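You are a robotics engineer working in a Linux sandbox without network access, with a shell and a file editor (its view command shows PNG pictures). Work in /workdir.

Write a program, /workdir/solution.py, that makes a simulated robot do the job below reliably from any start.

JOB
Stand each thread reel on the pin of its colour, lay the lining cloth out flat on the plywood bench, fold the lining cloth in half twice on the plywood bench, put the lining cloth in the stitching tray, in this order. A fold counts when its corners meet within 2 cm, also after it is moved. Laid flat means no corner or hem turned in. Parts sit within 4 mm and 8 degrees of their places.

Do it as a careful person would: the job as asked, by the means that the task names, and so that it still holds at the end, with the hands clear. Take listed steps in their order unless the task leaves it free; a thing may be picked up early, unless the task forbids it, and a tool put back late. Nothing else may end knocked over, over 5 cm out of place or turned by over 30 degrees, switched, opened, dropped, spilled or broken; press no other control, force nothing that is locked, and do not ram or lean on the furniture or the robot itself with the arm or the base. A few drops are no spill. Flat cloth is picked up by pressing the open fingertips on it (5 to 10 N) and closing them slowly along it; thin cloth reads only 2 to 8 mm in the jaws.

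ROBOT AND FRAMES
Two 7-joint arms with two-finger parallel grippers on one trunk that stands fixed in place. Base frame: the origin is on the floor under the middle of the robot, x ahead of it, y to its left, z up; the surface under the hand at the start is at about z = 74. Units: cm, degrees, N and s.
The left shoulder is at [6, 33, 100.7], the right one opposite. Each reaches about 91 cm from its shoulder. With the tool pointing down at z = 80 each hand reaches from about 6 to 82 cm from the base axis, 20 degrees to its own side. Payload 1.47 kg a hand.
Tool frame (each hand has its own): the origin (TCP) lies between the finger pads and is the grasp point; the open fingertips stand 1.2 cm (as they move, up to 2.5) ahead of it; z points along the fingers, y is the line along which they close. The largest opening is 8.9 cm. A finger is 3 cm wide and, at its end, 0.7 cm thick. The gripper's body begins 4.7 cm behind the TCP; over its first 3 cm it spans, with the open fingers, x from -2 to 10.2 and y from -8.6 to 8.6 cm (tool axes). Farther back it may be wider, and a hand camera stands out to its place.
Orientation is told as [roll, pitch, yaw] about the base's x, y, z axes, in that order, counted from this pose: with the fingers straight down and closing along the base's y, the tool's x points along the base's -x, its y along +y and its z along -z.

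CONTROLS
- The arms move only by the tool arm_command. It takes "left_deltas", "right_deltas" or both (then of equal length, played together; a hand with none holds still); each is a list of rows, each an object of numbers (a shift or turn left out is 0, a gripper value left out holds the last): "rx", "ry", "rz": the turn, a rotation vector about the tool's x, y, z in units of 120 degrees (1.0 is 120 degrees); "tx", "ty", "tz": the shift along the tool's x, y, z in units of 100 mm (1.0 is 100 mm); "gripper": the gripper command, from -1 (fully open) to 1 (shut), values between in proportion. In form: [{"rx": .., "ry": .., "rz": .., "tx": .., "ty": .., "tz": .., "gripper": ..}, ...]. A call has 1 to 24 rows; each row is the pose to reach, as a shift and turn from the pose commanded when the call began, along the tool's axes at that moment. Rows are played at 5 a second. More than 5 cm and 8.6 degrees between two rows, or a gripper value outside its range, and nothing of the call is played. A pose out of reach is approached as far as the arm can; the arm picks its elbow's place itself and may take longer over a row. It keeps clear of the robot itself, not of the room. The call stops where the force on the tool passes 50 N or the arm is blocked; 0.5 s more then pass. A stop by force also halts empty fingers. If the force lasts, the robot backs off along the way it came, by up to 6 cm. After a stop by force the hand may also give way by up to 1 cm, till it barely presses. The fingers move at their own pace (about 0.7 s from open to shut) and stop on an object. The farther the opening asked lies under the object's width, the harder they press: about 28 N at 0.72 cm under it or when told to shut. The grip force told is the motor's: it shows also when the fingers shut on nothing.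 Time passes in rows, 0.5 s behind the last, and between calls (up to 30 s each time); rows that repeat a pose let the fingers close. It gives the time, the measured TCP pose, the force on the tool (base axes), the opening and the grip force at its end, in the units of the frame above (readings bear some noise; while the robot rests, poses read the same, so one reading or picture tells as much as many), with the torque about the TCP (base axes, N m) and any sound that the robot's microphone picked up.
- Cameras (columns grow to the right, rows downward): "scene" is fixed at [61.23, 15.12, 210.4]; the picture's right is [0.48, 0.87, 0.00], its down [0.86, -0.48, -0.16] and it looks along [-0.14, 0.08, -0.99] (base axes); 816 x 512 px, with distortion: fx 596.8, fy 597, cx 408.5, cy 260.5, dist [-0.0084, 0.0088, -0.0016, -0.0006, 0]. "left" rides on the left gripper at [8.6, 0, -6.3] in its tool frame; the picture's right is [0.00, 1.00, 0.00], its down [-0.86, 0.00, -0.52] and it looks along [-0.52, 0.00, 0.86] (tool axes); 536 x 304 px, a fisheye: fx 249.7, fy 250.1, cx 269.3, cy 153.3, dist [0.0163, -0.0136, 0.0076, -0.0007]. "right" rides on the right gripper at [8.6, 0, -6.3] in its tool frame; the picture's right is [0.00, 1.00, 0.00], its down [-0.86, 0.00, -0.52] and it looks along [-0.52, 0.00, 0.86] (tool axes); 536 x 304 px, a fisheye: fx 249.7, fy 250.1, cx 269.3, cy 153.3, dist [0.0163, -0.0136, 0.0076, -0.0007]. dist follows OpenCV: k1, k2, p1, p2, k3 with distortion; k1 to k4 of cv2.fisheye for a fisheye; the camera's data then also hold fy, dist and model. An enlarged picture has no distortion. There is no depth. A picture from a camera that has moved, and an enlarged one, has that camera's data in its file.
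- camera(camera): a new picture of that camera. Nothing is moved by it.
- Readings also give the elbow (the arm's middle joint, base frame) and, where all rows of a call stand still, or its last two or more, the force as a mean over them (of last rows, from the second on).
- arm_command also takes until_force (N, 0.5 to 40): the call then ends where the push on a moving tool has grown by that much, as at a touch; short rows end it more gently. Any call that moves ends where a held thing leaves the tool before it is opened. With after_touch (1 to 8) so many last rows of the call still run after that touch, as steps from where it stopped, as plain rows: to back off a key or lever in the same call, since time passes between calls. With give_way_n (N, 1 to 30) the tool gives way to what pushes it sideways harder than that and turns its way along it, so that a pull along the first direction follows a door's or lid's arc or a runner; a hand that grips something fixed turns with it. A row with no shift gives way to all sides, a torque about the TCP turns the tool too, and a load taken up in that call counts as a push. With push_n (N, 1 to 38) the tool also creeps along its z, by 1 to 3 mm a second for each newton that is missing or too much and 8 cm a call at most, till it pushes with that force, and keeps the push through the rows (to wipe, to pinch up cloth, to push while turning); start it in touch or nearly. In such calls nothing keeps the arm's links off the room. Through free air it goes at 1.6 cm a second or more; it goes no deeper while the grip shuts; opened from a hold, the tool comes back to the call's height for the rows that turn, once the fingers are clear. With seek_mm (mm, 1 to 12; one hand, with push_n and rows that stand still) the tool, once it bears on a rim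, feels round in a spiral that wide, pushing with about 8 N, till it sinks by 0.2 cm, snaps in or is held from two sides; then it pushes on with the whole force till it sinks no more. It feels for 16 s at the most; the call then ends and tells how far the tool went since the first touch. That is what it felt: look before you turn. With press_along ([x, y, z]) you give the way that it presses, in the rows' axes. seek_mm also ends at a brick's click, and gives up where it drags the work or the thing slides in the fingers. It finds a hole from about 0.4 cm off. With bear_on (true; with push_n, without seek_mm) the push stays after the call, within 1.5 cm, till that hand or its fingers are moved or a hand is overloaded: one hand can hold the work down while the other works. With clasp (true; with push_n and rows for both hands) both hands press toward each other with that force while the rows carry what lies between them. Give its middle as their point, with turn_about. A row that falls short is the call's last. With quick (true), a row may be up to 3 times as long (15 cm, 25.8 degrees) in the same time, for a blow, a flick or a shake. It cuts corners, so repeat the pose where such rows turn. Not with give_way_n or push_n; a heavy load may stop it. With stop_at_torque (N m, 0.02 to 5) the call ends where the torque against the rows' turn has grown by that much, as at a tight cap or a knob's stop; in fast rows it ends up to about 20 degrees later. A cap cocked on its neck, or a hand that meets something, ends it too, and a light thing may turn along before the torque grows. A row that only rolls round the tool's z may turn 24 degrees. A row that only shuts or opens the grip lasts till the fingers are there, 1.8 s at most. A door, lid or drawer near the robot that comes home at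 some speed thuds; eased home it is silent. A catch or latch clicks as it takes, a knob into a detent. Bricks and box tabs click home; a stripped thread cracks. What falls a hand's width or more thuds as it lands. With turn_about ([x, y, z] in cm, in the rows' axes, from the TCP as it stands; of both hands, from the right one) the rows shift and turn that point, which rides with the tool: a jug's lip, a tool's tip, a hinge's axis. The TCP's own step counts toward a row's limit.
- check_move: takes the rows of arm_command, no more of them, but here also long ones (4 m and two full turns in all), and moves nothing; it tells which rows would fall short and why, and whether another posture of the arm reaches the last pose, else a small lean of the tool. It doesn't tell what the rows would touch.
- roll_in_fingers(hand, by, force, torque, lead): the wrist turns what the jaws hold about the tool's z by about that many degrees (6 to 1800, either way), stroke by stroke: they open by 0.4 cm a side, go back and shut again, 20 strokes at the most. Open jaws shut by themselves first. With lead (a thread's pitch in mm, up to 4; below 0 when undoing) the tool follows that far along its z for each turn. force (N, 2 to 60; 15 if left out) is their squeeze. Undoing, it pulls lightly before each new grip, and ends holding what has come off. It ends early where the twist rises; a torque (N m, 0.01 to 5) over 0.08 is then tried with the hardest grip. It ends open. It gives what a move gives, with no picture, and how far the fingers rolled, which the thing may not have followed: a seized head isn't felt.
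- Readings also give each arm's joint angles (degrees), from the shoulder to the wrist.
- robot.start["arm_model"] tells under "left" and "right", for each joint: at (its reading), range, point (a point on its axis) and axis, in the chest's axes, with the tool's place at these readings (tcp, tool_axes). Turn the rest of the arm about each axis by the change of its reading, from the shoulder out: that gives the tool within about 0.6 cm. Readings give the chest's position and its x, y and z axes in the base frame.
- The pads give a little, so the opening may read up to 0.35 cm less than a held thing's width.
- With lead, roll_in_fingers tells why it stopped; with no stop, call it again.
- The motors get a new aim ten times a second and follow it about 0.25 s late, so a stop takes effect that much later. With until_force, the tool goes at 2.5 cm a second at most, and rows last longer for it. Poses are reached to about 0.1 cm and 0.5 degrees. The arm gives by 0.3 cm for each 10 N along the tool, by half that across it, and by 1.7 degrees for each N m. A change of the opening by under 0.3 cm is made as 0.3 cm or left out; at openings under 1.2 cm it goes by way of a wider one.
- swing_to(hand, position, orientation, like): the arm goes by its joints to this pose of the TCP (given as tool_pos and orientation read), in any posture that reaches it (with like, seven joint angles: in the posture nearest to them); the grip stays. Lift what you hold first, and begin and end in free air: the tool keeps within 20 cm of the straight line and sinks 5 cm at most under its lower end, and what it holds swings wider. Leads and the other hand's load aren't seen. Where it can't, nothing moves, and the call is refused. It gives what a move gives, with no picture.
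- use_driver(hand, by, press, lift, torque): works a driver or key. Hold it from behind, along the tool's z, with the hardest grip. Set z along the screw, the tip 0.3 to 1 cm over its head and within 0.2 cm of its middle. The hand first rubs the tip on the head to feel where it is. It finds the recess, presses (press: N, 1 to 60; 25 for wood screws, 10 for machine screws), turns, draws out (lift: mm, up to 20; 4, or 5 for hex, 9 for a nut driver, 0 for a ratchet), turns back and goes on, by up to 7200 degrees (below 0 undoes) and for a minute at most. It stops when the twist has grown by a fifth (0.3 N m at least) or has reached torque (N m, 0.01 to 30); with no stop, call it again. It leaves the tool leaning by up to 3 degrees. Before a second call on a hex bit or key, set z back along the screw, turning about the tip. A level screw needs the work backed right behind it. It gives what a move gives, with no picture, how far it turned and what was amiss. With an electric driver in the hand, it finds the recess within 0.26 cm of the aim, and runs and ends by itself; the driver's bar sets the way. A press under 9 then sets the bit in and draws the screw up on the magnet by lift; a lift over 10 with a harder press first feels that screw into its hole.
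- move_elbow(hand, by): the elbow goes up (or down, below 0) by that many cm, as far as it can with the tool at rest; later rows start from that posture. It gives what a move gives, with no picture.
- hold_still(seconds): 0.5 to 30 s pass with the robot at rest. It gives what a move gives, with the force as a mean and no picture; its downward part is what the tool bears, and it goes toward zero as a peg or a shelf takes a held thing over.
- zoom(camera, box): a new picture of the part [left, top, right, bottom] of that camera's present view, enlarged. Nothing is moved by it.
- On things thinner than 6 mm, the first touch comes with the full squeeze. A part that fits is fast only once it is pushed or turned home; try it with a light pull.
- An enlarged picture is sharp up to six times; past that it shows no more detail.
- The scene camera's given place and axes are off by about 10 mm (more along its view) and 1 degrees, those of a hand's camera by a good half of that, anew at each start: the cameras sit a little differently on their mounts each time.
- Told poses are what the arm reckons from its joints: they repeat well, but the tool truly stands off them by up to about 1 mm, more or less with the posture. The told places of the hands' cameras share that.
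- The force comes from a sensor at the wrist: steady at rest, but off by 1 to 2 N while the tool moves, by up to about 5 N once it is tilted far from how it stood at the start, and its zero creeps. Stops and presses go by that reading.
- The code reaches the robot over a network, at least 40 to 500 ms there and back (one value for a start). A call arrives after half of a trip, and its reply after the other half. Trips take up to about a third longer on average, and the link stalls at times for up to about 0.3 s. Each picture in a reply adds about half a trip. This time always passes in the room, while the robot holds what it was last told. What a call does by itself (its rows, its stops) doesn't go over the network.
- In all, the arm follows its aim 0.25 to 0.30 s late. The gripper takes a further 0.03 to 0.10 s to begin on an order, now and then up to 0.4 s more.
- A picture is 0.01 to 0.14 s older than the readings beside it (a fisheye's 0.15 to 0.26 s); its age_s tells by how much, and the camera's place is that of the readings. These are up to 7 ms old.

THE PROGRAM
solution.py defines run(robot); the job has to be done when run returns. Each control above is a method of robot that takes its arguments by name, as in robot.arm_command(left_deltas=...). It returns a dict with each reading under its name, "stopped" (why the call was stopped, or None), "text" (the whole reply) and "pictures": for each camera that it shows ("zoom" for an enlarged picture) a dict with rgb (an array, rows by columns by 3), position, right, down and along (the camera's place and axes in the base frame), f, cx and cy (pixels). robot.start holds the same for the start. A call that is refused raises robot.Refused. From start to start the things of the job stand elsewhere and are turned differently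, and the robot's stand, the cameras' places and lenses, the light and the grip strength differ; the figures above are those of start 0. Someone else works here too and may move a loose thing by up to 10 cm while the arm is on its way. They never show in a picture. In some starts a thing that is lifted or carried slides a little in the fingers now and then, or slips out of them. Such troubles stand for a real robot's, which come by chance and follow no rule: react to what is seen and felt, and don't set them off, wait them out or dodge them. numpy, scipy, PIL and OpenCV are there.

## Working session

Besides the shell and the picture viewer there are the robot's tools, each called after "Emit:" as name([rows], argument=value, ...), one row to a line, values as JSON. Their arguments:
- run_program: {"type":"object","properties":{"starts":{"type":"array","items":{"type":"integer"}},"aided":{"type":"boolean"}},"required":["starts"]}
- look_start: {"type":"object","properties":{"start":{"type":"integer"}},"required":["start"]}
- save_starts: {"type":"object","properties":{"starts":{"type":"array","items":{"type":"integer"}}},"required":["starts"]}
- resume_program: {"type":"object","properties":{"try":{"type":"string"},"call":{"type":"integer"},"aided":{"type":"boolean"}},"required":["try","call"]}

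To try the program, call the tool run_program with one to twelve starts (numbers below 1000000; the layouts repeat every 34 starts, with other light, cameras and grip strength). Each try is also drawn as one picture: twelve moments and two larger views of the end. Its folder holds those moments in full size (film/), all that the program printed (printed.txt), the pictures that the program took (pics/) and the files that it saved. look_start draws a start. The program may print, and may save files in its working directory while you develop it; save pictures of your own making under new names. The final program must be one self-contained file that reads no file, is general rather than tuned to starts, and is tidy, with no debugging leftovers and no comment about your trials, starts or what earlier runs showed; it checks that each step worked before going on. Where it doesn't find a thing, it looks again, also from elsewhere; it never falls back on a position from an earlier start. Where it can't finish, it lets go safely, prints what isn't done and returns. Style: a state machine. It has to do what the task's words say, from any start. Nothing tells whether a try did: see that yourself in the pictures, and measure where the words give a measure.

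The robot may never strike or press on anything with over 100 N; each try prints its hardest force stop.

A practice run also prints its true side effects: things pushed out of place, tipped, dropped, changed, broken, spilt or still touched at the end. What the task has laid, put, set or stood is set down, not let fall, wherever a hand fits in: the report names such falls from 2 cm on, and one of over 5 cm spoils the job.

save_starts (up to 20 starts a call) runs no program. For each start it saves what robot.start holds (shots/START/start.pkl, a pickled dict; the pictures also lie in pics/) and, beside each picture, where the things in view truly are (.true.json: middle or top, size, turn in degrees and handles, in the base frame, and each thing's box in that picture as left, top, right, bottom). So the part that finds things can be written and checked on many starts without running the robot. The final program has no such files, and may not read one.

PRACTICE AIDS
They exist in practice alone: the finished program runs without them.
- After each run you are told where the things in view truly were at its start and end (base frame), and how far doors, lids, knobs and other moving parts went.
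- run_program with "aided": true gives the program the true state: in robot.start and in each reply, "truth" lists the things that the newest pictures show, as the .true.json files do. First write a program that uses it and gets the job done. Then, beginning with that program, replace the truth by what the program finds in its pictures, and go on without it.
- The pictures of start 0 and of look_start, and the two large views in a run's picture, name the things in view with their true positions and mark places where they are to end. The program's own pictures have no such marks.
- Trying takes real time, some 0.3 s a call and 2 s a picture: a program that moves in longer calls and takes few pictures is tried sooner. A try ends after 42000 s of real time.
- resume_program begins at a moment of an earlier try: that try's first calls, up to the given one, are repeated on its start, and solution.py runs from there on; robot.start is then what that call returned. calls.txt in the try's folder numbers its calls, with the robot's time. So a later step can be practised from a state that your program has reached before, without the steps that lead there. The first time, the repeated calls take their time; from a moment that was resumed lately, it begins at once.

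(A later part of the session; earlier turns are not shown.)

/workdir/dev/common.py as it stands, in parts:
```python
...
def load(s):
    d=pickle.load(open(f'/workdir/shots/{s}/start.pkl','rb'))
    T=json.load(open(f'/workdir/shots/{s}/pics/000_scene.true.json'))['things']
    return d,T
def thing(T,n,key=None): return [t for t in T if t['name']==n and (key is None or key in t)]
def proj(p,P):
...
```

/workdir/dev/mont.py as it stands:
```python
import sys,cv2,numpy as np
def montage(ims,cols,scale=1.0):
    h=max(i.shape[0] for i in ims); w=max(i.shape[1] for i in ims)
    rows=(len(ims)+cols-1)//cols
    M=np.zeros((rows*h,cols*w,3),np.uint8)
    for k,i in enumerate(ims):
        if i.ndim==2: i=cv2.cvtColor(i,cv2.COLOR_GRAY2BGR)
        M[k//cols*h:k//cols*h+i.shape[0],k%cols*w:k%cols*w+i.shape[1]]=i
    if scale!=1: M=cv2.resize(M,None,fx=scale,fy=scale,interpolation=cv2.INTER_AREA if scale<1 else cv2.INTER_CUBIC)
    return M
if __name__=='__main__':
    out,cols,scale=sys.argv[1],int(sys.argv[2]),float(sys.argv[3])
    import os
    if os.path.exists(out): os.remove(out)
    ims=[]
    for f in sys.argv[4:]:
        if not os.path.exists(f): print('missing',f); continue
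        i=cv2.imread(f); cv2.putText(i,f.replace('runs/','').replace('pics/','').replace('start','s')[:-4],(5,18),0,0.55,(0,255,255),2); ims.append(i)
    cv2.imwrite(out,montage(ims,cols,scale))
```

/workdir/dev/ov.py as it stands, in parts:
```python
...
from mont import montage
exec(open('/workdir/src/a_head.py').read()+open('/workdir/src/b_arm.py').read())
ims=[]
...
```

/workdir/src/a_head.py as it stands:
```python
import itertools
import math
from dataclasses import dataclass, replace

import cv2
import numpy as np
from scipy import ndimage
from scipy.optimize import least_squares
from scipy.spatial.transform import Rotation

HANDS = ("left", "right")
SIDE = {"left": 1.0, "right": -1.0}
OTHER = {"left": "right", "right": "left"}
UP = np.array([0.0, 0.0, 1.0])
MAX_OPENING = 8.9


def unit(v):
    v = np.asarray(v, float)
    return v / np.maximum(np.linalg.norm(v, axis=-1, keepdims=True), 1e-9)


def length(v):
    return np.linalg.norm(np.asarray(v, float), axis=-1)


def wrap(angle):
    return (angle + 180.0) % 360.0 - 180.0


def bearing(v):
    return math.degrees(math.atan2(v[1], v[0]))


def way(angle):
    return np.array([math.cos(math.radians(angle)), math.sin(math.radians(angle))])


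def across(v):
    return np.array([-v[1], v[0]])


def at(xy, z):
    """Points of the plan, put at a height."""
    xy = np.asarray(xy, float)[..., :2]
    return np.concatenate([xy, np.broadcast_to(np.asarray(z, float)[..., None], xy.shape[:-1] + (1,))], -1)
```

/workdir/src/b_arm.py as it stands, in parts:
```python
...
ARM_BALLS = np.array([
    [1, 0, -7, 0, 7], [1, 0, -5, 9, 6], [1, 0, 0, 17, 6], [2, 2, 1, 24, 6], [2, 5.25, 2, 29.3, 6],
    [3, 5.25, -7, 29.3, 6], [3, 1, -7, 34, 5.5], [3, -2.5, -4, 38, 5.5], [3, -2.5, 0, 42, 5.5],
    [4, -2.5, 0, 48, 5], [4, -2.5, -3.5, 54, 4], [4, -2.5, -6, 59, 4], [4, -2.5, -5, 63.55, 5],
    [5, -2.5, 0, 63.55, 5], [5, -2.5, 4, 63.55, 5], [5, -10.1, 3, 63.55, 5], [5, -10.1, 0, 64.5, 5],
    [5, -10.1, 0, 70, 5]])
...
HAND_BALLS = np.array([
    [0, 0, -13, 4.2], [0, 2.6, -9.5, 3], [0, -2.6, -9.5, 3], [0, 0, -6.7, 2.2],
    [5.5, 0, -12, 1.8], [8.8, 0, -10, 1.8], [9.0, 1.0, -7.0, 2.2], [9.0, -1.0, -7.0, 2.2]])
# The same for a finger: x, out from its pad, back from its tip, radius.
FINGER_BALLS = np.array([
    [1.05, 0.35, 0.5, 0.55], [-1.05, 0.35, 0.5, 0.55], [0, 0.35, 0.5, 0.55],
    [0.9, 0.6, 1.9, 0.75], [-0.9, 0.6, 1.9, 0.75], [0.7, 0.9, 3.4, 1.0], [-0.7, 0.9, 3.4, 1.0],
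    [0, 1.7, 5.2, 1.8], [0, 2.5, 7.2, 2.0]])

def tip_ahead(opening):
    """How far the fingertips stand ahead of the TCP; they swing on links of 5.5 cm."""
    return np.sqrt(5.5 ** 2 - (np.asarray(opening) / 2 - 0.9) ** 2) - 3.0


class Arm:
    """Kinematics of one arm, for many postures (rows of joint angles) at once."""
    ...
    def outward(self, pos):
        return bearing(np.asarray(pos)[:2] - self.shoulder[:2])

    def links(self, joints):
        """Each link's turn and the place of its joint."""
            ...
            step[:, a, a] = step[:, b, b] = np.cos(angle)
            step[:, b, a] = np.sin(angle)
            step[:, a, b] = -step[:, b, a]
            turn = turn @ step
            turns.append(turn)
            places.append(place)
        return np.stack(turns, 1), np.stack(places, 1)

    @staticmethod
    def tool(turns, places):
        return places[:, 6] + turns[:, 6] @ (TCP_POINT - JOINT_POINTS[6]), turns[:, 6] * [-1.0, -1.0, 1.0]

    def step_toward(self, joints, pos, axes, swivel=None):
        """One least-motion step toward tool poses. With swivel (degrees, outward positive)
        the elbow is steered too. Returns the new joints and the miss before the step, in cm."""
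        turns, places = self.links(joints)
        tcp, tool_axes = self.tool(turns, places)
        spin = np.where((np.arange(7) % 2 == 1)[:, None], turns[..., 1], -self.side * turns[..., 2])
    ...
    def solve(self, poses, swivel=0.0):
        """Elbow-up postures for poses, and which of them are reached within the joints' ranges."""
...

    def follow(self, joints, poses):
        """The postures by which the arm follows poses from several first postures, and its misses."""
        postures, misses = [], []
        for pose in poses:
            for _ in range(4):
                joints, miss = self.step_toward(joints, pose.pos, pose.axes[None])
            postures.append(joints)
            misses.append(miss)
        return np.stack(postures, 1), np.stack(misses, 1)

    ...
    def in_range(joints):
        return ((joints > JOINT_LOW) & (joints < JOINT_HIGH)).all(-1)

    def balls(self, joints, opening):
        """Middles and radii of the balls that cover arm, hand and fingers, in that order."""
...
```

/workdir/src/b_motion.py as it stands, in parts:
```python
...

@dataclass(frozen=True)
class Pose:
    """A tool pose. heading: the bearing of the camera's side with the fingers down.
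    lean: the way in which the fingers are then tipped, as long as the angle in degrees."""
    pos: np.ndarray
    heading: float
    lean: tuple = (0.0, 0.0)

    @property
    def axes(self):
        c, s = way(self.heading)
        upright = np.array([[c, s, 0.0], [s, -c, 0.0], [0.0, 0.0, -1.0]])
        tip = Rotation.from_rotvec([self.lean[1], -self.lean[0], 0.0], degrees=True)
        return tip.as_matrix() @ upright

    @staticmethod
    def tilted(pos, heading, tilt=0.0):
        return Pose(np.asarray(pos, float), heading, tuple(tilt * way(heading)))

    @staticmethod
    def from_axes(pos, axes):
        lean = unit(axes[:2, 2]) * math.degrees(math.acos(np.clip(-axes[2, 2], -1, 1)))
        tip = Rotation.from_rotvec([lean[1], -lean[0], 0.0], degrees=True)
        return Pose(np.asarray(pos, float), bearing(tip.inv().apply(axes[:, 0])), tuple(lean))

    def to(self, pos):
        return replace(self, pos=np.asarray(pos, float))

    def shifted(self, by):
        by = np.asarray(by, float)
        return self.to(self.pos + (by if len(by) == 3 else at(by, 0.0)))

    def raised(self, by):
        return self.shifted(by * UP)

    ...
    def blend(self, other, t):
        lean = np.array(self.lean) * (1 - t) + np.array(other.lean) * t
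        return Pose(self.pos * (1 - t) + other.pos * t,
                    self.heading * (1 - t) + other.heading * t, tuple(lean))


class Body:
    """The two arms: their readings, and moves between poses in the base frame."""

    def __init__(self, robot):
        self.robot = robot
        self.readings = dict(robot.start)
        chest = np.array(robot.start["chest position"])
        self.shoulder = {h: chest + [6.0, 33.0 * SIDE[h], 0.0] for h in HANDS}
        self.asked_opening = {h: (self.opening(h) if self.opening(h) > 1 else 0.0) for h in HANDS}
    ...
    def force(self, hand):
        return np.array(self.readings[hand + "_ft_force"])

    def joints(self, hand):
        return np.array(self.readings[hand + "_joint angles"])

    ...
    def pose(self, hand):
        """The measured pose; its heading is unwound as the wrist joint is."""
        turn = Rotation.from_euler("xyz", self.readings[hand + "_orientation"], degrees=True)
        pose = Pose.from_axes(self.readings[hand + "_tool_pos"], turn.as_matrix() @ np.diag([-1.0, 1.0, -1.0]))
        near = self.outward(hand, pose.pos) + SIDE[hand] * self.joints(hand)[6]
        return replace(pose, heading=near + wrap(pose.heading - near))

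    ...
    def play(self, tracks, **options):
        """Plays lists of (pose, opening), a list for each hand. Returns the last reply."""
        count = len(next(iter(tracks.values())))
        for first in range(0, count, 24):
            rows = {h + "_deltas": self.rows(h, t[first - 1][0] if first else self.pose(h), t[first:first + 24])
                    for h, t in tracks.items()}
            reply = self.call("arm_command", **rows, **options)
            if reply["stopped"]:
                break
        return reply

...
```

View /workdir/tmp/a.png

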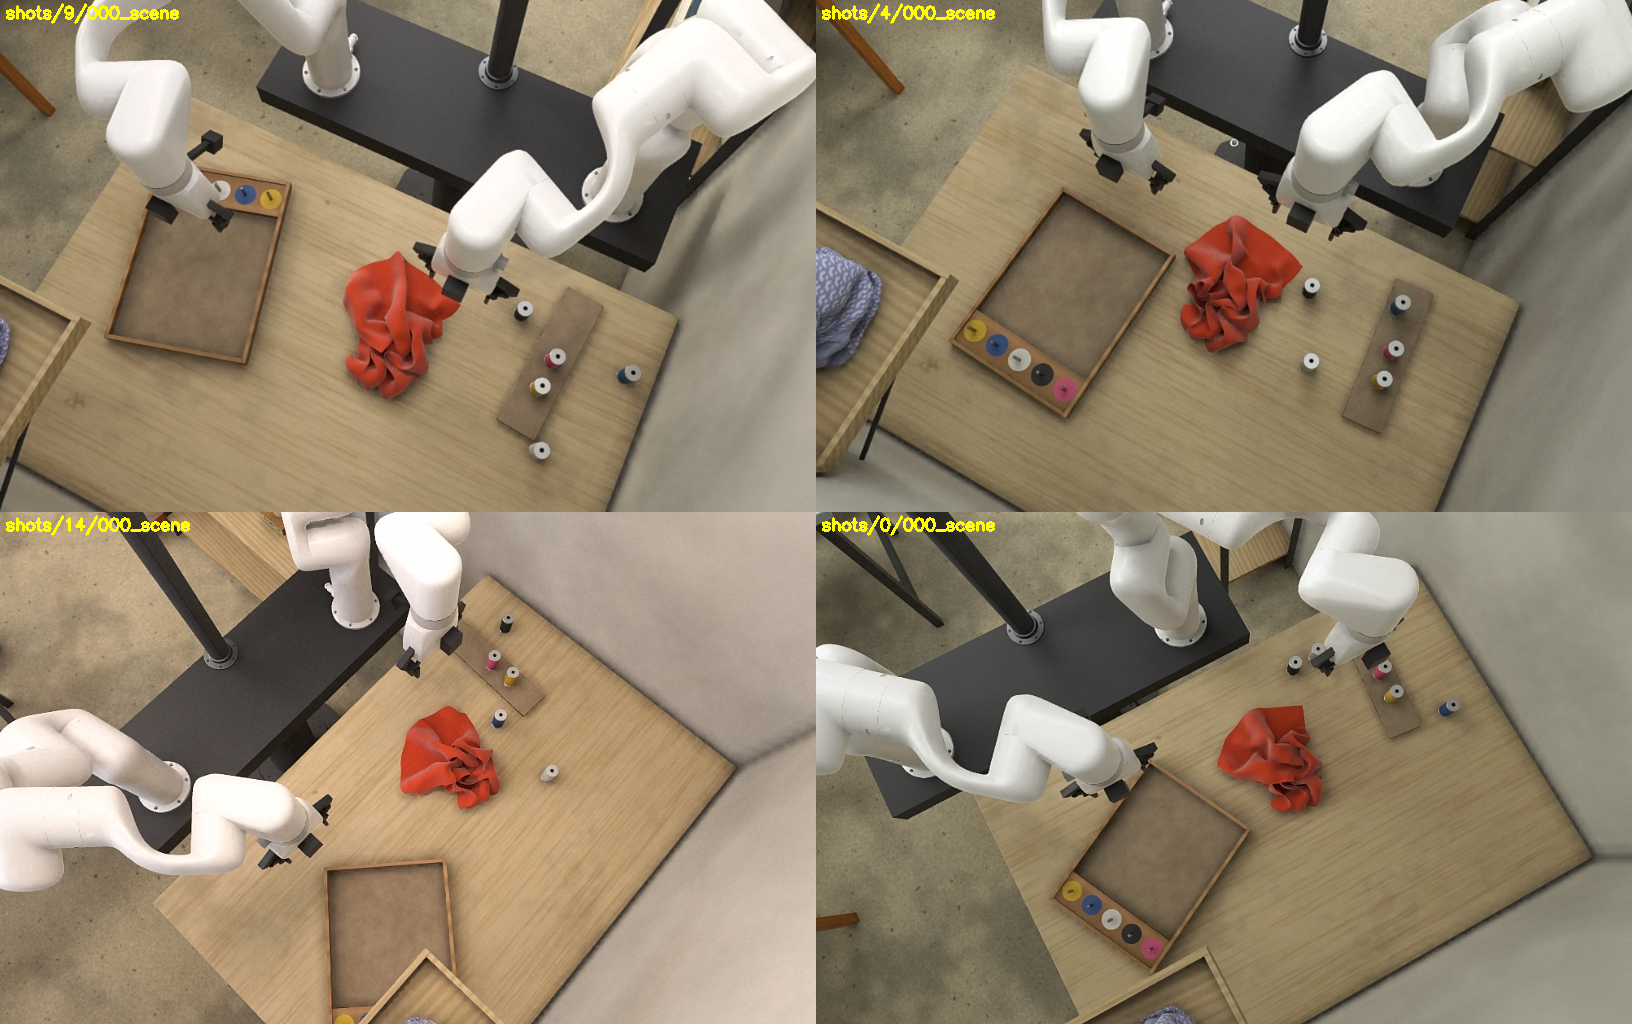

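```bash
cd /workdir && python - <<'E'
import json,pickle,numpy as np
for s in range(34):
    T=json.load(open(f'shots/{s}/pics/000_scene.true.json'))['things']
    d=pickle.load(open(f'shots/{s}/start.pkl','rb'))
    o=f'{s:2d} '
    for t in T:
        n=t['name']
        if n=='stitching tray' and 'centre' in t:
            a=np.radians(t['yaw']); p=np.array(t['centre'][:2])+14.5*np.array([-np.sin(a),np.cos(a)])
            o+=f"tray {np.round(t['centre'][:2]).astype(int).tolist()} {t['yaw']:.0f} pins {np.round(p).astype(int).tolist()} "
        if n=='plywood bench': o+=f"B {t['top'][0]-39.5:.0f},{t['top'][1]+58.25:.0f} "
        if n=='lining cloth': o+=f"cl {np.round(t['centre'][:2]).astype(int).tolist()} "
        if n=='reel board': o+=f"bd {np.round(t['centre'][:2]).astype(int).tolist()} "
    print(o,[tuple(np.round(t['centre'][:2]).astype(int).tolist()) for t in T if t['name']=='thread reel'], np.round(d['chest position'],1).tolist())
E
```

```text
 0 tray [53, 1] -153 pins [60, -12] cl [48, 38] B 20,89 bd [40, 68]  [(54, 77), (29, 57), (40, 68), (46, 67), (29, 51)] [-0.0, -0.0, 100.7]
 1 tray [50, -31] 142 pins [41, -43] cl [42, 8] B 20,59 bd [40, 41]  [(60, 44), (37, 22), (40, 41), (46, 41), (29, 27)] [0.0, -0.0, 100.7]
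 2 tray [63, -34] -149 pins [71, -47] cl [49, 7] B 25,54 bd [46, 34]  [(64, 16), (58, 18), (46, 34), (52, 33), (54, 49)] [0.0, -0.0, 100.7]
 3 tray [56, -29] 22 pins [51, -16] cl [45, 11] B 20,59 bd [39, 39]  [(30, 24), (65, 22), (39, 39), (45, 39), (36, 48)] [0.0, 0.0, 100.7]
 4 tray [67, -17] -94 pins [81, -18] cl [50, 12] B 25,64 bd [46, 45]  [(38, 43), (56, 32), (46, 45), (53, 45), (42, 26)] [-0.0, -0.0, 100.7]
 5 tray [68, -28] 44 pins [58, -18] cl [46, 10] B 20,59 bd [39, 40]  [(36, 31), (36, 47), (39, 40), (46, 40), (61, 53)] [0.0, 0.0, 100.7]
 6 tray [41, -35] -172 pins [43, -50] cl [41, 6] B 20,59 bd [38, 42]  [(61, 23), (52, 28), (38, 42), (44, 42), (45, 24)] [0.0, 0.0, 100.7]
 7 tray [51, -32] -96 pins [65, -34] cl [45, -3] B 20,49 bd [40, 32]  [(53, 11), (49, 16), (40, 32), (46, 32), (33, 11)] [0.0, 0.0, 100.7]
 8 tray [60, -33] -125 pins [72, -41] cl [51, 9] B 25,54 bd [42, 36]  [(41, 48), (68, 15), (42, 36), (49, 36), (41, 24)] [-0.0, 0.0, 100.7]
 9 tray [56, -36] 106 pins [42, -40] cl [53, 5] B 25,54 bd [44, 35]  [(40, 49), (60, 39), (44, 35), (50, 34), (38, 26)] [-0.0, -0.0, 100.7]
10 tray [53, -29] -71 pins [67, -24] cl [45, 7] B 20,59 bd [41, 43]  [(33, 41), (66, 20), (41, 43), (47, 42), (51, 26)] [-0.0, 0.0, 100.7]
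11 tray [53, -28] -147 pins [61, -40] cl [48, 8] B 20,59 bd [39, 42]  [(45, 28), (70, 37), (39, 42), (45, 42), (39, 26)] [0.0, 0.0, 100.7]
12 tray [72, -32] 169 pins [70, -46] cl [50, -2] B 25,54 bd [42, 38]  [(53, 18), (47, 22), (42, 38), (48, 37), (36, 42)] [0.0, 0.0, 100.7]
13 tray [56, -24] -84 pins [71, -22] cl [50, 12] B 25,64 bd [47, 44]  [(45, 55), (53, 29), (47, 44), (53, 44), (33, 28)] [0.0, 0.0, 100.7]
14 tray [72, -23] -133 pins [82, -33] cl [54, 18] B 25,64 bd [43, 44]  [(54, 34), (72, 31), (43, 44), (49, 44), (39, 55)] [-0.0, -0.0, 100.7]
15 tray [51, -33] -87 pins [65, -32] cl [45, -3] B 20,49 bd [38, 31]  [(32, 18), (46, 15), (38, 31), (45, 32), (25, 24)] [0.0, -0.0, 100.7]
16 tray [60, -32] 52 pins [49, -23] cl [45, 2] B 25,54 bd [45, 37]  [(30, 19), (52, 28), (45, 37), (52, 37), (57, 17)] [0.0, -0.0, 100.7]
17 tray [50, -32] -171 pins [53, -46] cl [47, 7] B 25,54 bd [44, 36]  [(57, 49), (32, 15), (44, 36), (51, 36), (42, 20)] [-0.0, -0.0, 100.7]
18 tray [63, -32] 63 pins [50, -26] cl [48, 7] B 25,54 bd [46, 33]  [(66, 44), (74, 21), (46, 33), (53, 33), (32, 42)] [-0.0, 0.0, 100.7]
19 tray [56, -28] -158 pins [62, -42] cl [53, 16] B 25,64 bd [47, 46]  [(72, 36), (38, 36), (47, 46), (53, 46), (61, 38)] [-0.0, 0.0, 100.7]
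20 tray [54, -32] -107 pins [67, -36] cl [50, 7] B 25,59 bd [46, 39]  [(48, 25), (65, 41), (46, 39), (52, 38), (56, 26)] [0.0, 0.0, 100.7]
21 tray [59, -24] -49 pins [70, -15] cl [45, 14] B 25,64 bd [47, 45]  [(40, 44), (59, 34), (47, 45), (53, 46), (48, 28)] [0.0, -0.0, 100.7]
22 tray [54, -37] -69 pins [67, -32] cl [48, 7] B 25,54 bd [43, 33]  [(33, 44), (43, 45), (43, 33), (49, 34), (40, 23)] [0.0, -0.0, 100.7]
23 tray [48, -38] 155 pins [41, -51] cl [51, -1] B 20,49 bd [38, 29]  [(36, 14), (39, 42), (38, 29), (44, 29), (29, 11)] [-0.0, -0.0, 100.7]
24 tray [64, -30] -70 pins [78, -25] cl [45, 2] B 25,54 bd [43, 36]  [(66, 15), (41, 26), (43, 36), (49, 37), (36, 18)] [0.0, 0.0, 100.7]
25 tray [62, -40] -100 pins [76, -42] cl [44, 6] B 20,54 bd [42, 36]  [(66, 43), (56, 47), (42, 36), (48, 35), (35, 24)] [-0.0, -0.0, 100.7]
26 tray [58, -26] -38 pins [66, -14] cl [50, 12] B 25,64 bd [44, 46]  [(32, 39), (36, 30), (44, 46), (50, 44), (70, 27)] [0.0, 0.0, 100.7]
27 tray [54, -26] 89 pins [40, -25] cl [51, 4] B 25,54 bd [42, 37]  [(74, 19), (54, 38), (42, 37), (49, 37), (41, 18)] [-0.0, 0.0, 100.7]
28 tray [61, -24] 76 pins [47, -21] cl [48, 18] B 20,64 bd [42, 44]  [(31, 54), (39, 53), (42, 44), (48, 43), (37, 31)] [-0.0, -0.0, 100.7]
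29 tray [54, -31] -40 pins [63, -20] cl [43, 5] B 20,59 bd [41, 39]  [(25, 54), (35, 23), (41, 39), (47, 37), (49, 54)] [-0.0, -0.0, 100.7]
30 tray [54, -22] 174 pins [53, -36] cl [45, 12] B 20,64 bd [38, 45]  [(24, 48), (40, 30), (38, 45), (44, 46), (65, 39)] [0.0, 0.0, 100.7]
31 tray [56, -36] 103 pins [42, -39] cl [50, 1] B 25,49 bd [43, 32]  [(44, 15), (51, 43), (43, 32), (50, 31), (57, 16)] [0.0, -0.0, 100.7]
32 tray [53, -11] 7 pins [51, 4] cl [46, 24] B 25,74 bd [47, 54]  [(38, 61), (36, 70), (47, 54), (54, 54), (65, 65)] [-0.0, -0.0, 100.7]
33 tray [59, -24] -105 pins [73, -28] cl [48, 8] B 25,64 bd [43, 47]  [(56, 34), (50, 25), (43, 47), (49, 47), (38, 49)] [-0.0, 0.0, 100.7]
```

```bash
cd /workdir && python dev/mont.py tmp/a.png 3 1.0 shots/9/pics/000_right.png shots/9/pics/000_left.png shots/14/pics/000_left.png shots/0/pics/000_left.png shots/27/pics/000_right.png shots/31/pics/000_right.png shots/1/pics/000_right.png shots/23/pics/000_right.png shots/16/pics/000_right.png; ls runs/003_start1/pics runs/004_start18/pics | head -80
```

```text
runs/003_start1/pics:
000_left.json
000_left.png
000_right.json
000_right.png
000_scene.json
000_scene.png
001_zoom.json
001_zoom.png
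002_zoom.json
002_zoom.png
003_zoom.json
003_zoom.png
004_zoom.json
004_zoom.png
006_zoom.json
006_zoom.png
007_zoom.json
007_zoom.png
008_right.json
008_right.png

runs/004_start18/pics:
000_left.json
000_left.png
000_right.json
000_right.png
000_scene.json
000_scene.png
003_left.json
003_left.png
007_left.json
007_left.png
010_zoom.json
010_zoom.png
012_zoom.json
012_zoom.png
014_scene.json
014_scene.png
016_scene.json
016_scene.png
018_scene.json
018_scene.png
020_scene.json
020_scene.png
022_right.json
022_right.png
025_right.json
025_right.png
026_zoom.json
026_zoom.png
032_scene.json
032_scene.png
033_left.json
033_left.png
```

View /workdir/tmp/a.png

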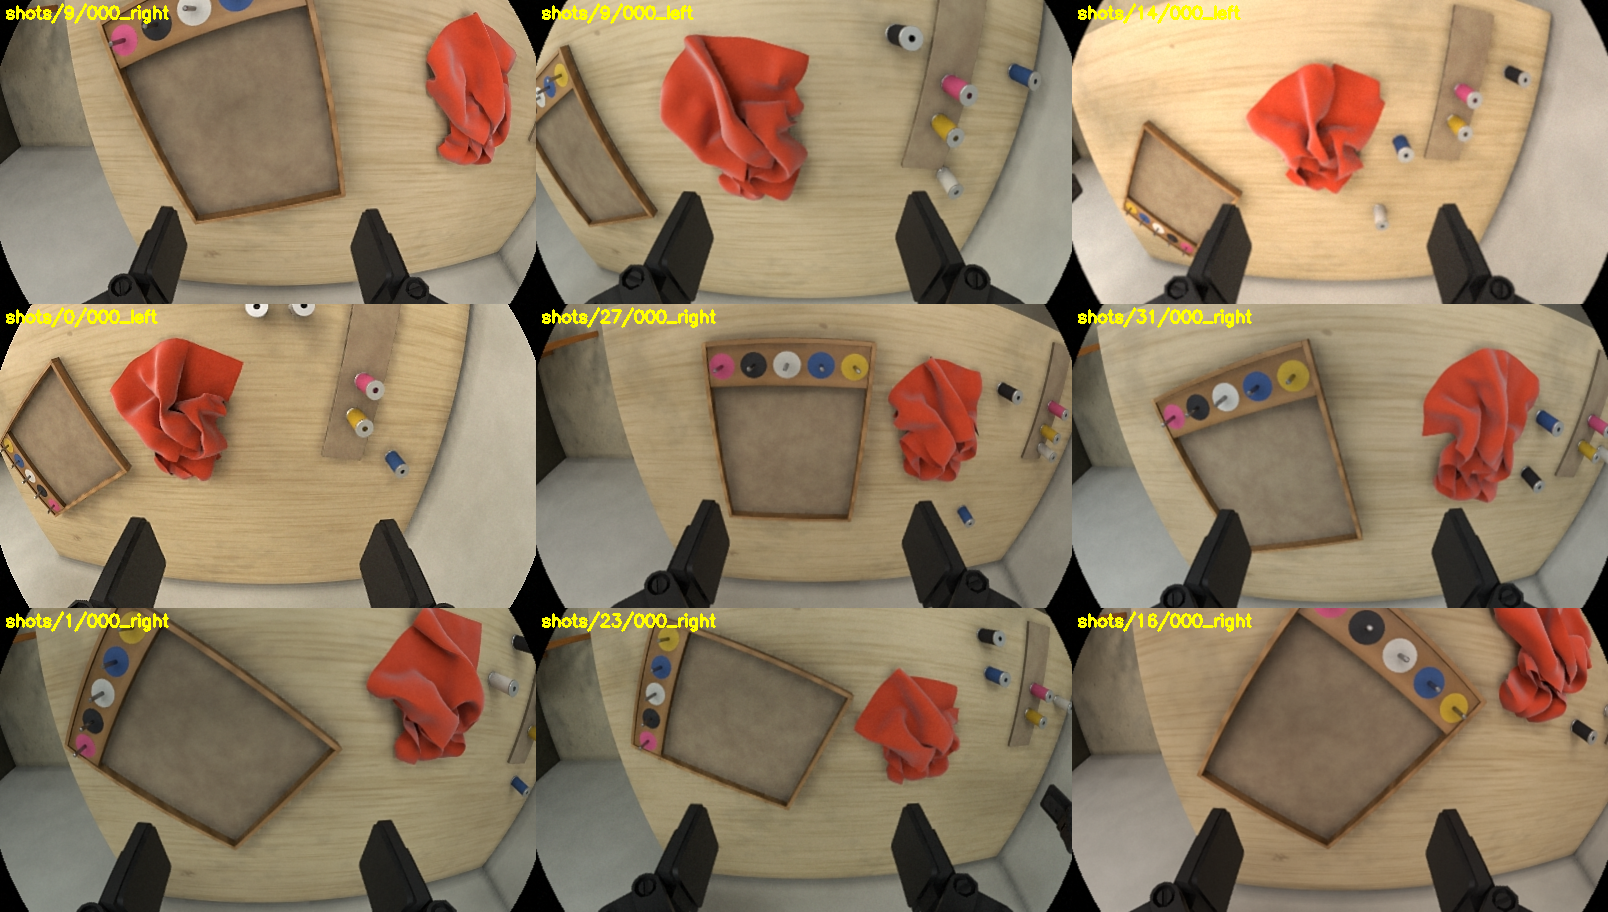

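```bash
cd /workdir && mkdir -p old && cp -r src old/src1 && cp -r exp old/exp1 && python - <<'E'
m=open('src/b_motion.py').read()
pose=m[m.index('@dataclass'):m.index('class Body')]
a=open('src/b_arm.py').read()
a=a.replace("""    [1, 0, -7, 0, 7], [1, 0, -5, 9, 6],""","""    [1, 0, 6, 0, 7], [1, 0, 5, 9, 6],""").replace("[5, -10.1, 3, 63.55, 5]","[5, -10.1, 4, 63.55, 5]").replace("[5, -2.5, 4, 63.55, 5]","[5, -2.5, 5, 63.55, 5]")
a=a.replace("[9.0, -1.0, -7.0, 2.2]])","[9.0, -1.0, -7.0, 2.2], [-4, 0, -13, 2.2]])")
a=a.replace("def tip_ahead(", pose+"def tip_ahead(")
old=a[a.index("    def follow("):a.index("    @staticmethod\n    def in_range")]
new='''    def follow(self, joints, paths):
        """The postures by which the arm follows paths (equally long lists of poses) from first
        postures, and which of the paths it can keep to."""
        postures, kept = [joints], np.ones(len(joints), bool)
        for poses in zip(*paths):
            pos, axes = np.array([p.pos for p in poses]), np.array([p.axes for p in poses])
            for _ in range(5):
                joints, miss = self.step_toward(joints, pos, axes)
            postures.append(joints)
            kept &= (miss < 0.2) & self.in_range(joints)
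        return np.stack(postures, 1), kept

'''
a=a.replace(old,new)
a=a.replace('''    @property
    def axes(self):
        c, s = way(self.heading)
        upright = np.array([[c, s, 0.0], [s, -c, 0.0], [0.0, 0.0, -1.0]])
        tip = Rotation.from_rotvec([self.lean[1], -self.lean[0], 0.0], degrees=True)
        return tip.as_matrix() @ upright
''','''    @cached_property
    def axes(self):
        c, s = way(self.heading)
        upright = np.array([[c, s, 0.0], [s, -c, 0.0], [0.0, 0.0, -1.0]])
        return turning([self.lean[1], -self.lean[0], 0.0]) @ upright
''').replace('''        tip = Rotation.from_rotvec([lean[1], -lean[0], 0.0], degrees=True)
        return Pose(np.asarray(pos, float), bearing(tip.inv().apply(axes[:, 0])), tuple(lean))''','''        return Pose(np.asarray(pos, float), bearing(axes[:, 0] @ turning([lean[1], -lean[0], 0.0])), tuple(lean))''')
open('src/b_arm.py','w').write(a)
h=open('src/a_head.py').read()
h=h.replace("from dataclasses import dataclass, replace\n","from dataclasses import dataclass, replace\nfrom functools import cached_property\n")
h+='''

def turning(vector):
    """The matrix of a rotation vector in degrees."""
    return cv2.Rodrigues(np.radians(np.asarray(vector, float)))[0]
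'''
open('src/a_head.py','w').write(h)
E
rm src/b_motion.py
cat > src/c_body.py <<'E'


# ---------------------------------------------------------------- motion

class Setback(Exception):
    """A step has not gone as planned; the state machine looks again and decides anew."""


def block(centre, half=(0.0, 0.0), top=300.0, bottom=0.0, yaw=0.0, rounding=0.0):
    """An upright obstacle: a box in the plan, grown by rounding."""
    return [centre[0], centre[1], *half, *way(yaw), rounding, bottom, top]


def gaps(points, blocks):
    """The distance of each point from the nearest block; below zero inside."""
    nearest = np.full(points.shape[:-1], np.inf)
    for x, y, half_x, half_y, c, s, rounding, bottom, top in blocks:
        dx, dy = points[..., 0] - x, points[..., 1] - y
        a, b = np.abs(c * dx + s * dy) - half_x, np.abs(c * dy - s * dx) - half_y
        side = np.hypot(np.maximum(a, 0), np.maximum(b, 0)) + np.minimum(np.maximum(a, b), 0) - rounding
        over = np.maximum(points[..., 2] - top, bottom - points[..., 2])
        gap = np.hypot(np.maximum(side, 0), np.maximum(over, 0)) + np.minimum(np.maximum(side, over), 0)
        nearest = np.minimum(nearest, gap)
    return nearest


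def between(keys, counts):
    """The poses along key poses, so many to each leg."""
    return [a.blend(b, k / n) for a, b, n in zip(keys, keys[1:], counts) for k in range(1, n + 1)]


def steps_needed(a, b, shift, turn):
    turned = abs(b.heading - a.heading) + length(np.subtract(b.lean, a.lean))
    return max(1, math.ceil(max(length(b.pos - a.pos) / shift, turned / turn)))


@dataclass
class Route:
    """Key poses for a hand, the postures along them, and the least room to spare in cm."""
    hand: str
    keys: list
    postures: np.ndarray
    room: float


class Body:
    """The two arms: their readings, and moves that keep clear of the blocks around them."""

    MARGINS = np.repeat([2.5, 1.0, 0.15], [len(ARM_BALLS), len(HAND_BALLS), 2 * len(FINGER_BALLS)])

    def __init__(self, robot):
        self.robot = robot
        self.readings = dict(robot.start)
        self.arm = {h: Arm(h, robot.start["chest position"]) for h in HANDS}

    def call(self, control, **arguments):
        try:
            reply = getattr(self.robot, control)(**arguments)
        except self.robot.Refused as refusal:
            raise Setback(f"{control} was refused: {refusal}") from None
        self.readings.update(reply)
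        return reply

    def opening(self, hand):
        return self.readings[hand + "_width"]

    def force(self, hand):
        return np.array(self.readings[hand + "_ft_force"])

    def joints(self, hand):
        return np.array(self.readings[hand + "_joint angles"], float)

    def pose(self, hand):
        """The measured pose; its heading is unwound as the wrist joint is."""
        turn = Rotation.from_euler("xyz", self.readings[hand + "_orientation"], degrees=True)
        pose = Pose.from_axes(self.readings[hand + "_tool_pos"], turn.as_matrix() * [-1.0, 1.0, -1.0])
        near = self.arm[hand].outward(pose.pos) + SIDE[hand] * self.joints(hand)[6]
        return replace(pose, heading=near + wrap(pose.heading - near))

    # Planning.

    def room(self, hand, postures, opening, blocks, other=None):
        """For each posture, the room to spare among blocks and beside the other arm's postures."""
        middles, radii = self.arm[hand].balls(postures.reshape(-1, 7), opening)
        spare = gaps(middles, blocks) - radii - self.MARGINS
        solid = len(ARM_BALLS) + len(HAND_BALLS)
        above = middles[:, :solid, 2] - BENCH_Z - (radii + self.MARGINS)[:solid]
        room = np.minimum(spare.min(1), above.min(1))
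        if other is not None:
            others, other_radii = self.arm[OTHER[hand]].balls(other.reshape(-1, 7), opening)
            squares = (np.square(middles).sum(2)[:, :, None] + np.square(others).sum(2)[:, None]
                       - 2 * middles @ others.transpose(0, 2, 1))
            apart = np.sqrt(np.maximum(squares, 0)) - radii[:, None] - other_radii
            room = np.minimum(room, apart.min((1, 2)) - 2.5)
        return room.reshape(postures.shape[:-1])

    def routes(self, hand, paths, opening, blocks, swivels=(0.0, -25.0), alone=False):
        """The routes by which a hand can follow paths: lists of equally many key poses."""
        arm = self.arm[hand]
        options = list(itertools.product(paths, swivels))
        first, reached = arm.solve([keys[0] for keys, _ in options], np.array([s for _, s in options]))
        options = [option for option, fine in zip(options, reached) if fine]
        if not options:
            return []
        counts = np.max([[steps_needed(a, b, 3.0, 10.0) for a, b in zip(keys, keys[1:])]
                         for keys, _ in options], 0).astype(int)
        postures, kept = arm.follow(first[reached], [between(keys, counts) for keys, _ in options])
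        room = self.room(hand, postures, opening, blocks, None if alone else self.joints(OTHER[hand])).min(1)
        return [Route(hand, keys, postures[k], room[k]) for k, (keys, _) in enumerate(options) if kept[k]]

    def swing_room(self, hand, starts, ends, blocks):
        """The room to spare on swings between postures; their ends may be as tight as they are."""
        shares = np.linspace(0.0, 1.0, 17)[:, None]
        postures = starts[:, None] * (1 - shares) + ends[:, None] * shares
        floor = block((60.0, 0.0), (90.0, 150.0), BENCH_Z + 4.0)
        room = self.room(hand, postures, self.opening(hand), blocks + [floor], self.joints(OTHER[hand]))
        return room.min(1) - np.minimum(room[:, [0, -1]].min(1) - 0.7, 1.0)

    # Moving.

    def swing(self, hand, posture):
        arm = self.arm[hand]
        pos, axes = arm.tool(*arm.links(posture[None]))
        orientation = Rotation.from_matrix(axes[0] * [-1.0, 1.0, -1.0]).as_euler("xyz", degrees=True)
        reply = self.call("swing_to", hand=hand, position=pos[0].tolist(), orientation=orientation.tolist(),
                          like=posture.tolist())
        if reply["stopped"]:
            raise Setback(f"the {hand} arm was stopped: {reply['stopped']}")

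    def travel(self, route, blocks):
        """Swings a hand to the beginning of a route, by way of another posture if need be."""
        hand, arm = route.hand, self.arm[route.hand]
        start, end = self.joints(hand)[None], route.postures[:1]
        if self.swing_room(hand, start, end, blocks)[0] < 0:
            here, there = self.pose(hand), route.keys[0]
            poses = [here.blend(there, t).raised(up).shifted([ahead, 0.0]) for up in (4.0, 10.0, -6.0)
                     for ahead in (0.0, 10.0, -12.0) for t in (0.5, 0.0, 1.0)]
            stops, reached = arm.solve(poses * 2, np.repeat([0.0, -25.0], len(poses)))
            room = np.minimum(self.swing_room(hand, start, stops, blocks), self.swing_room(hand, stops, end, blocks))
            room = np.where(reached, np.minimum(room, 0.0), -np.inf)
            if room.max() < -1.5:
                raise Setback(f"no clear way for the {hand} arm")
            self.swing(hand, stops[np.argmax(room)])
        self.swing(hand, end[0])

    def play(self, tracks, **options):
        """Plays lists of (pose, opening), a list for each hand. Returns the last reply."""
        count = len(next(iter(tracks.values())))
        for first in range(0, count, 24):
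            rows = {h + "_deltas": self.rows(t[first - 1][0] if first else self.pose(h), t[first:first + 24])
                    for h, t in tracks.items()}
            reply = self.call("arm_command", **rows, **options)
            if reply["stopped"]:
                break
        return reply

    @staticmethod
    def rows(now, track):
        back = now.axes.T
        rows = []
        for pose, opening in track:
            shift = back @ (pose.pos - now.pos) / 10.0
            turn = Rotation.from_matrix(back @ pose.axes).as_rotvec(degrees=True) / 120.0
            row = dict(zip(("tx", "ty", "tz", "rx", "ry", "rz"), map(float, (*shift, *turn))))
            if opening is not None:
                row["gripper"] = float(np.clip(1.0 - 2.0 * opening / MAX_OPENING, -1.0, 1.0))
            rows.append(row)
        return rows

    def attempt(self, *legs, speed=22.0, **options):
        """Goes through legs and returns the last reply. A leg maps hands to poses and may hold
        "speed" (cm/s), "open" (hands to openings) and "wait" (seconds at its end)."""
        hands = [h for h in HANDS if any(h in leg or h in leg.get("open", {}) for leg in legs)]
        last = {h: self.pose(h) for h in hands}
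        tracks = {h: [] for h in hands}
        for leg in legs:
            goal = {h: leg.get(h, last[h]) for h in hands}
            count = max(steps_needed(last[h], goal[h], leg.get("speed", speed) / 5.0, 7.5) for h in hands)
            for h in hands:
                poses = between([last[h], goal[h]], [count]) + [goal[h]] * round(5 * leg.get("wait", 0))
                tracks[h] += [(pose, leg.get("open", {}).get(h)) for pose in poses]
            last = goal
        return self.play(tracks, **options)

    def move(self, *legs, **options):
        """The same for a move that must not be stopped."""
        reply = self.attempt(*legs, **options)
        if reply["stopped"]:
            raise Setback(f"a move was stopped: {reply['stopped']}")
E
grep -n "camera\|zoom" -m5 runs/006_start77/calls.txt; cat start0/pics/000_scene.json | head -c 600; ls start0 start0/pics
```

```text
5:5 11.6 s zoom
10:10 22.9 s zoom
17:17 39.6 s zoom
21:21 58.4 s zoom
22:22 58.6 s zoom
{"position": [61.23, 15.12, 210.4], "right": [0.4847, 0.8747, 0.0], "down": [0.8634, -0.4785, -0.16], "along": [-0.1399, 0.0776, -0.9871], "f": 596.8, "cx": 408.5, "cy": 260.5, "fy": 597.0, "dist": [-0.0084, 0.0088, -0.0016, -0.0006, 0], "model": "radial", "age_s": 0.105}start0:
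pics

start0/pics:
000_left.json
000_left.png
000_right.json
000_right.png
000_scene.json
000_scene.png
```

View /workdir/start0/pics/000_scene.png

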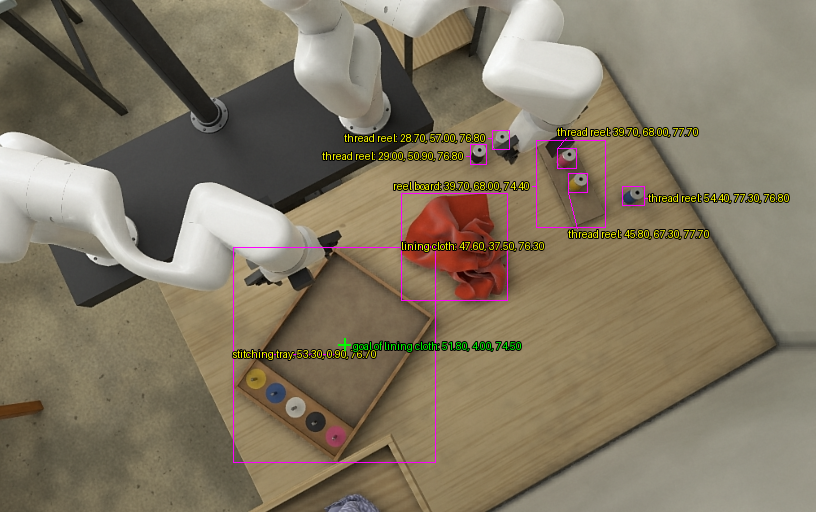

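```bash
cd /workdir/dev && cat > c1.py <<'E'
from common import *
from mont import montage
ims=[]
for s,c in ((27,'right'),(31,'right'),(16,'right'),(1,'right')):
    d,T=load(s);p=d['pictures'][c];t=thing(T,'stitching tray','centre')[0]
    a=np.radians(t['yaw']);ex=np.array([np.cos(a),np.sin(a),0]);ey=np.array([-np.sin(a),np.cos(a),0])
    X,Y=np.meshgrid(np.arange(-16,16,.04),np.arange(21,8,-.04))
    P=np.array(t['centre'][:2]+[75.5])+X[...,None]*ex+Y[...,None]*ey
    uv=proj(p,P).astype(np.float32);ims.append(cv2.remap(np.ascontiguousarray(p['rgb'][...,::-1]),uv[...,0],uv[...,1],cv2.INTER_CUBIC))
    print((np.array(p['position'])-t['centre'])@np.array([ex,ey]).T,p['position'][2])
A=montage(ims,2)
ims=[]
for s in range(40):
    d,T=load(s);p=d['pictures']['left']
    for t in thing(T,'thread reel'):
        uv=proj(p,t['centre']);dist=np.linalg.norm(np.array(t['centre'])-p['position'])
        if 30<uv[0]<506 and 30<uv[1]<200 and dist<36:
            u,v=uv.astype(int);ims.append(cv2.resize(p['rgb'][v-30:v+30,u-30:u+30,::-1],(160,160),interpolation=cv2.INTER_CUBIC))
print(len(ims))
cv2.imwrite('../tmp/a.png',np.vstack([A,montage(ims[:30],10)]))
E
python c1.py
```

```text
[ 3.71716785 21.96821939] 115.25
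[18.61204158 20.42673758] 109.26
[-8.49913169 13.05491327] 107.4
[20.41179217  0.41465688] 108.27
17
```

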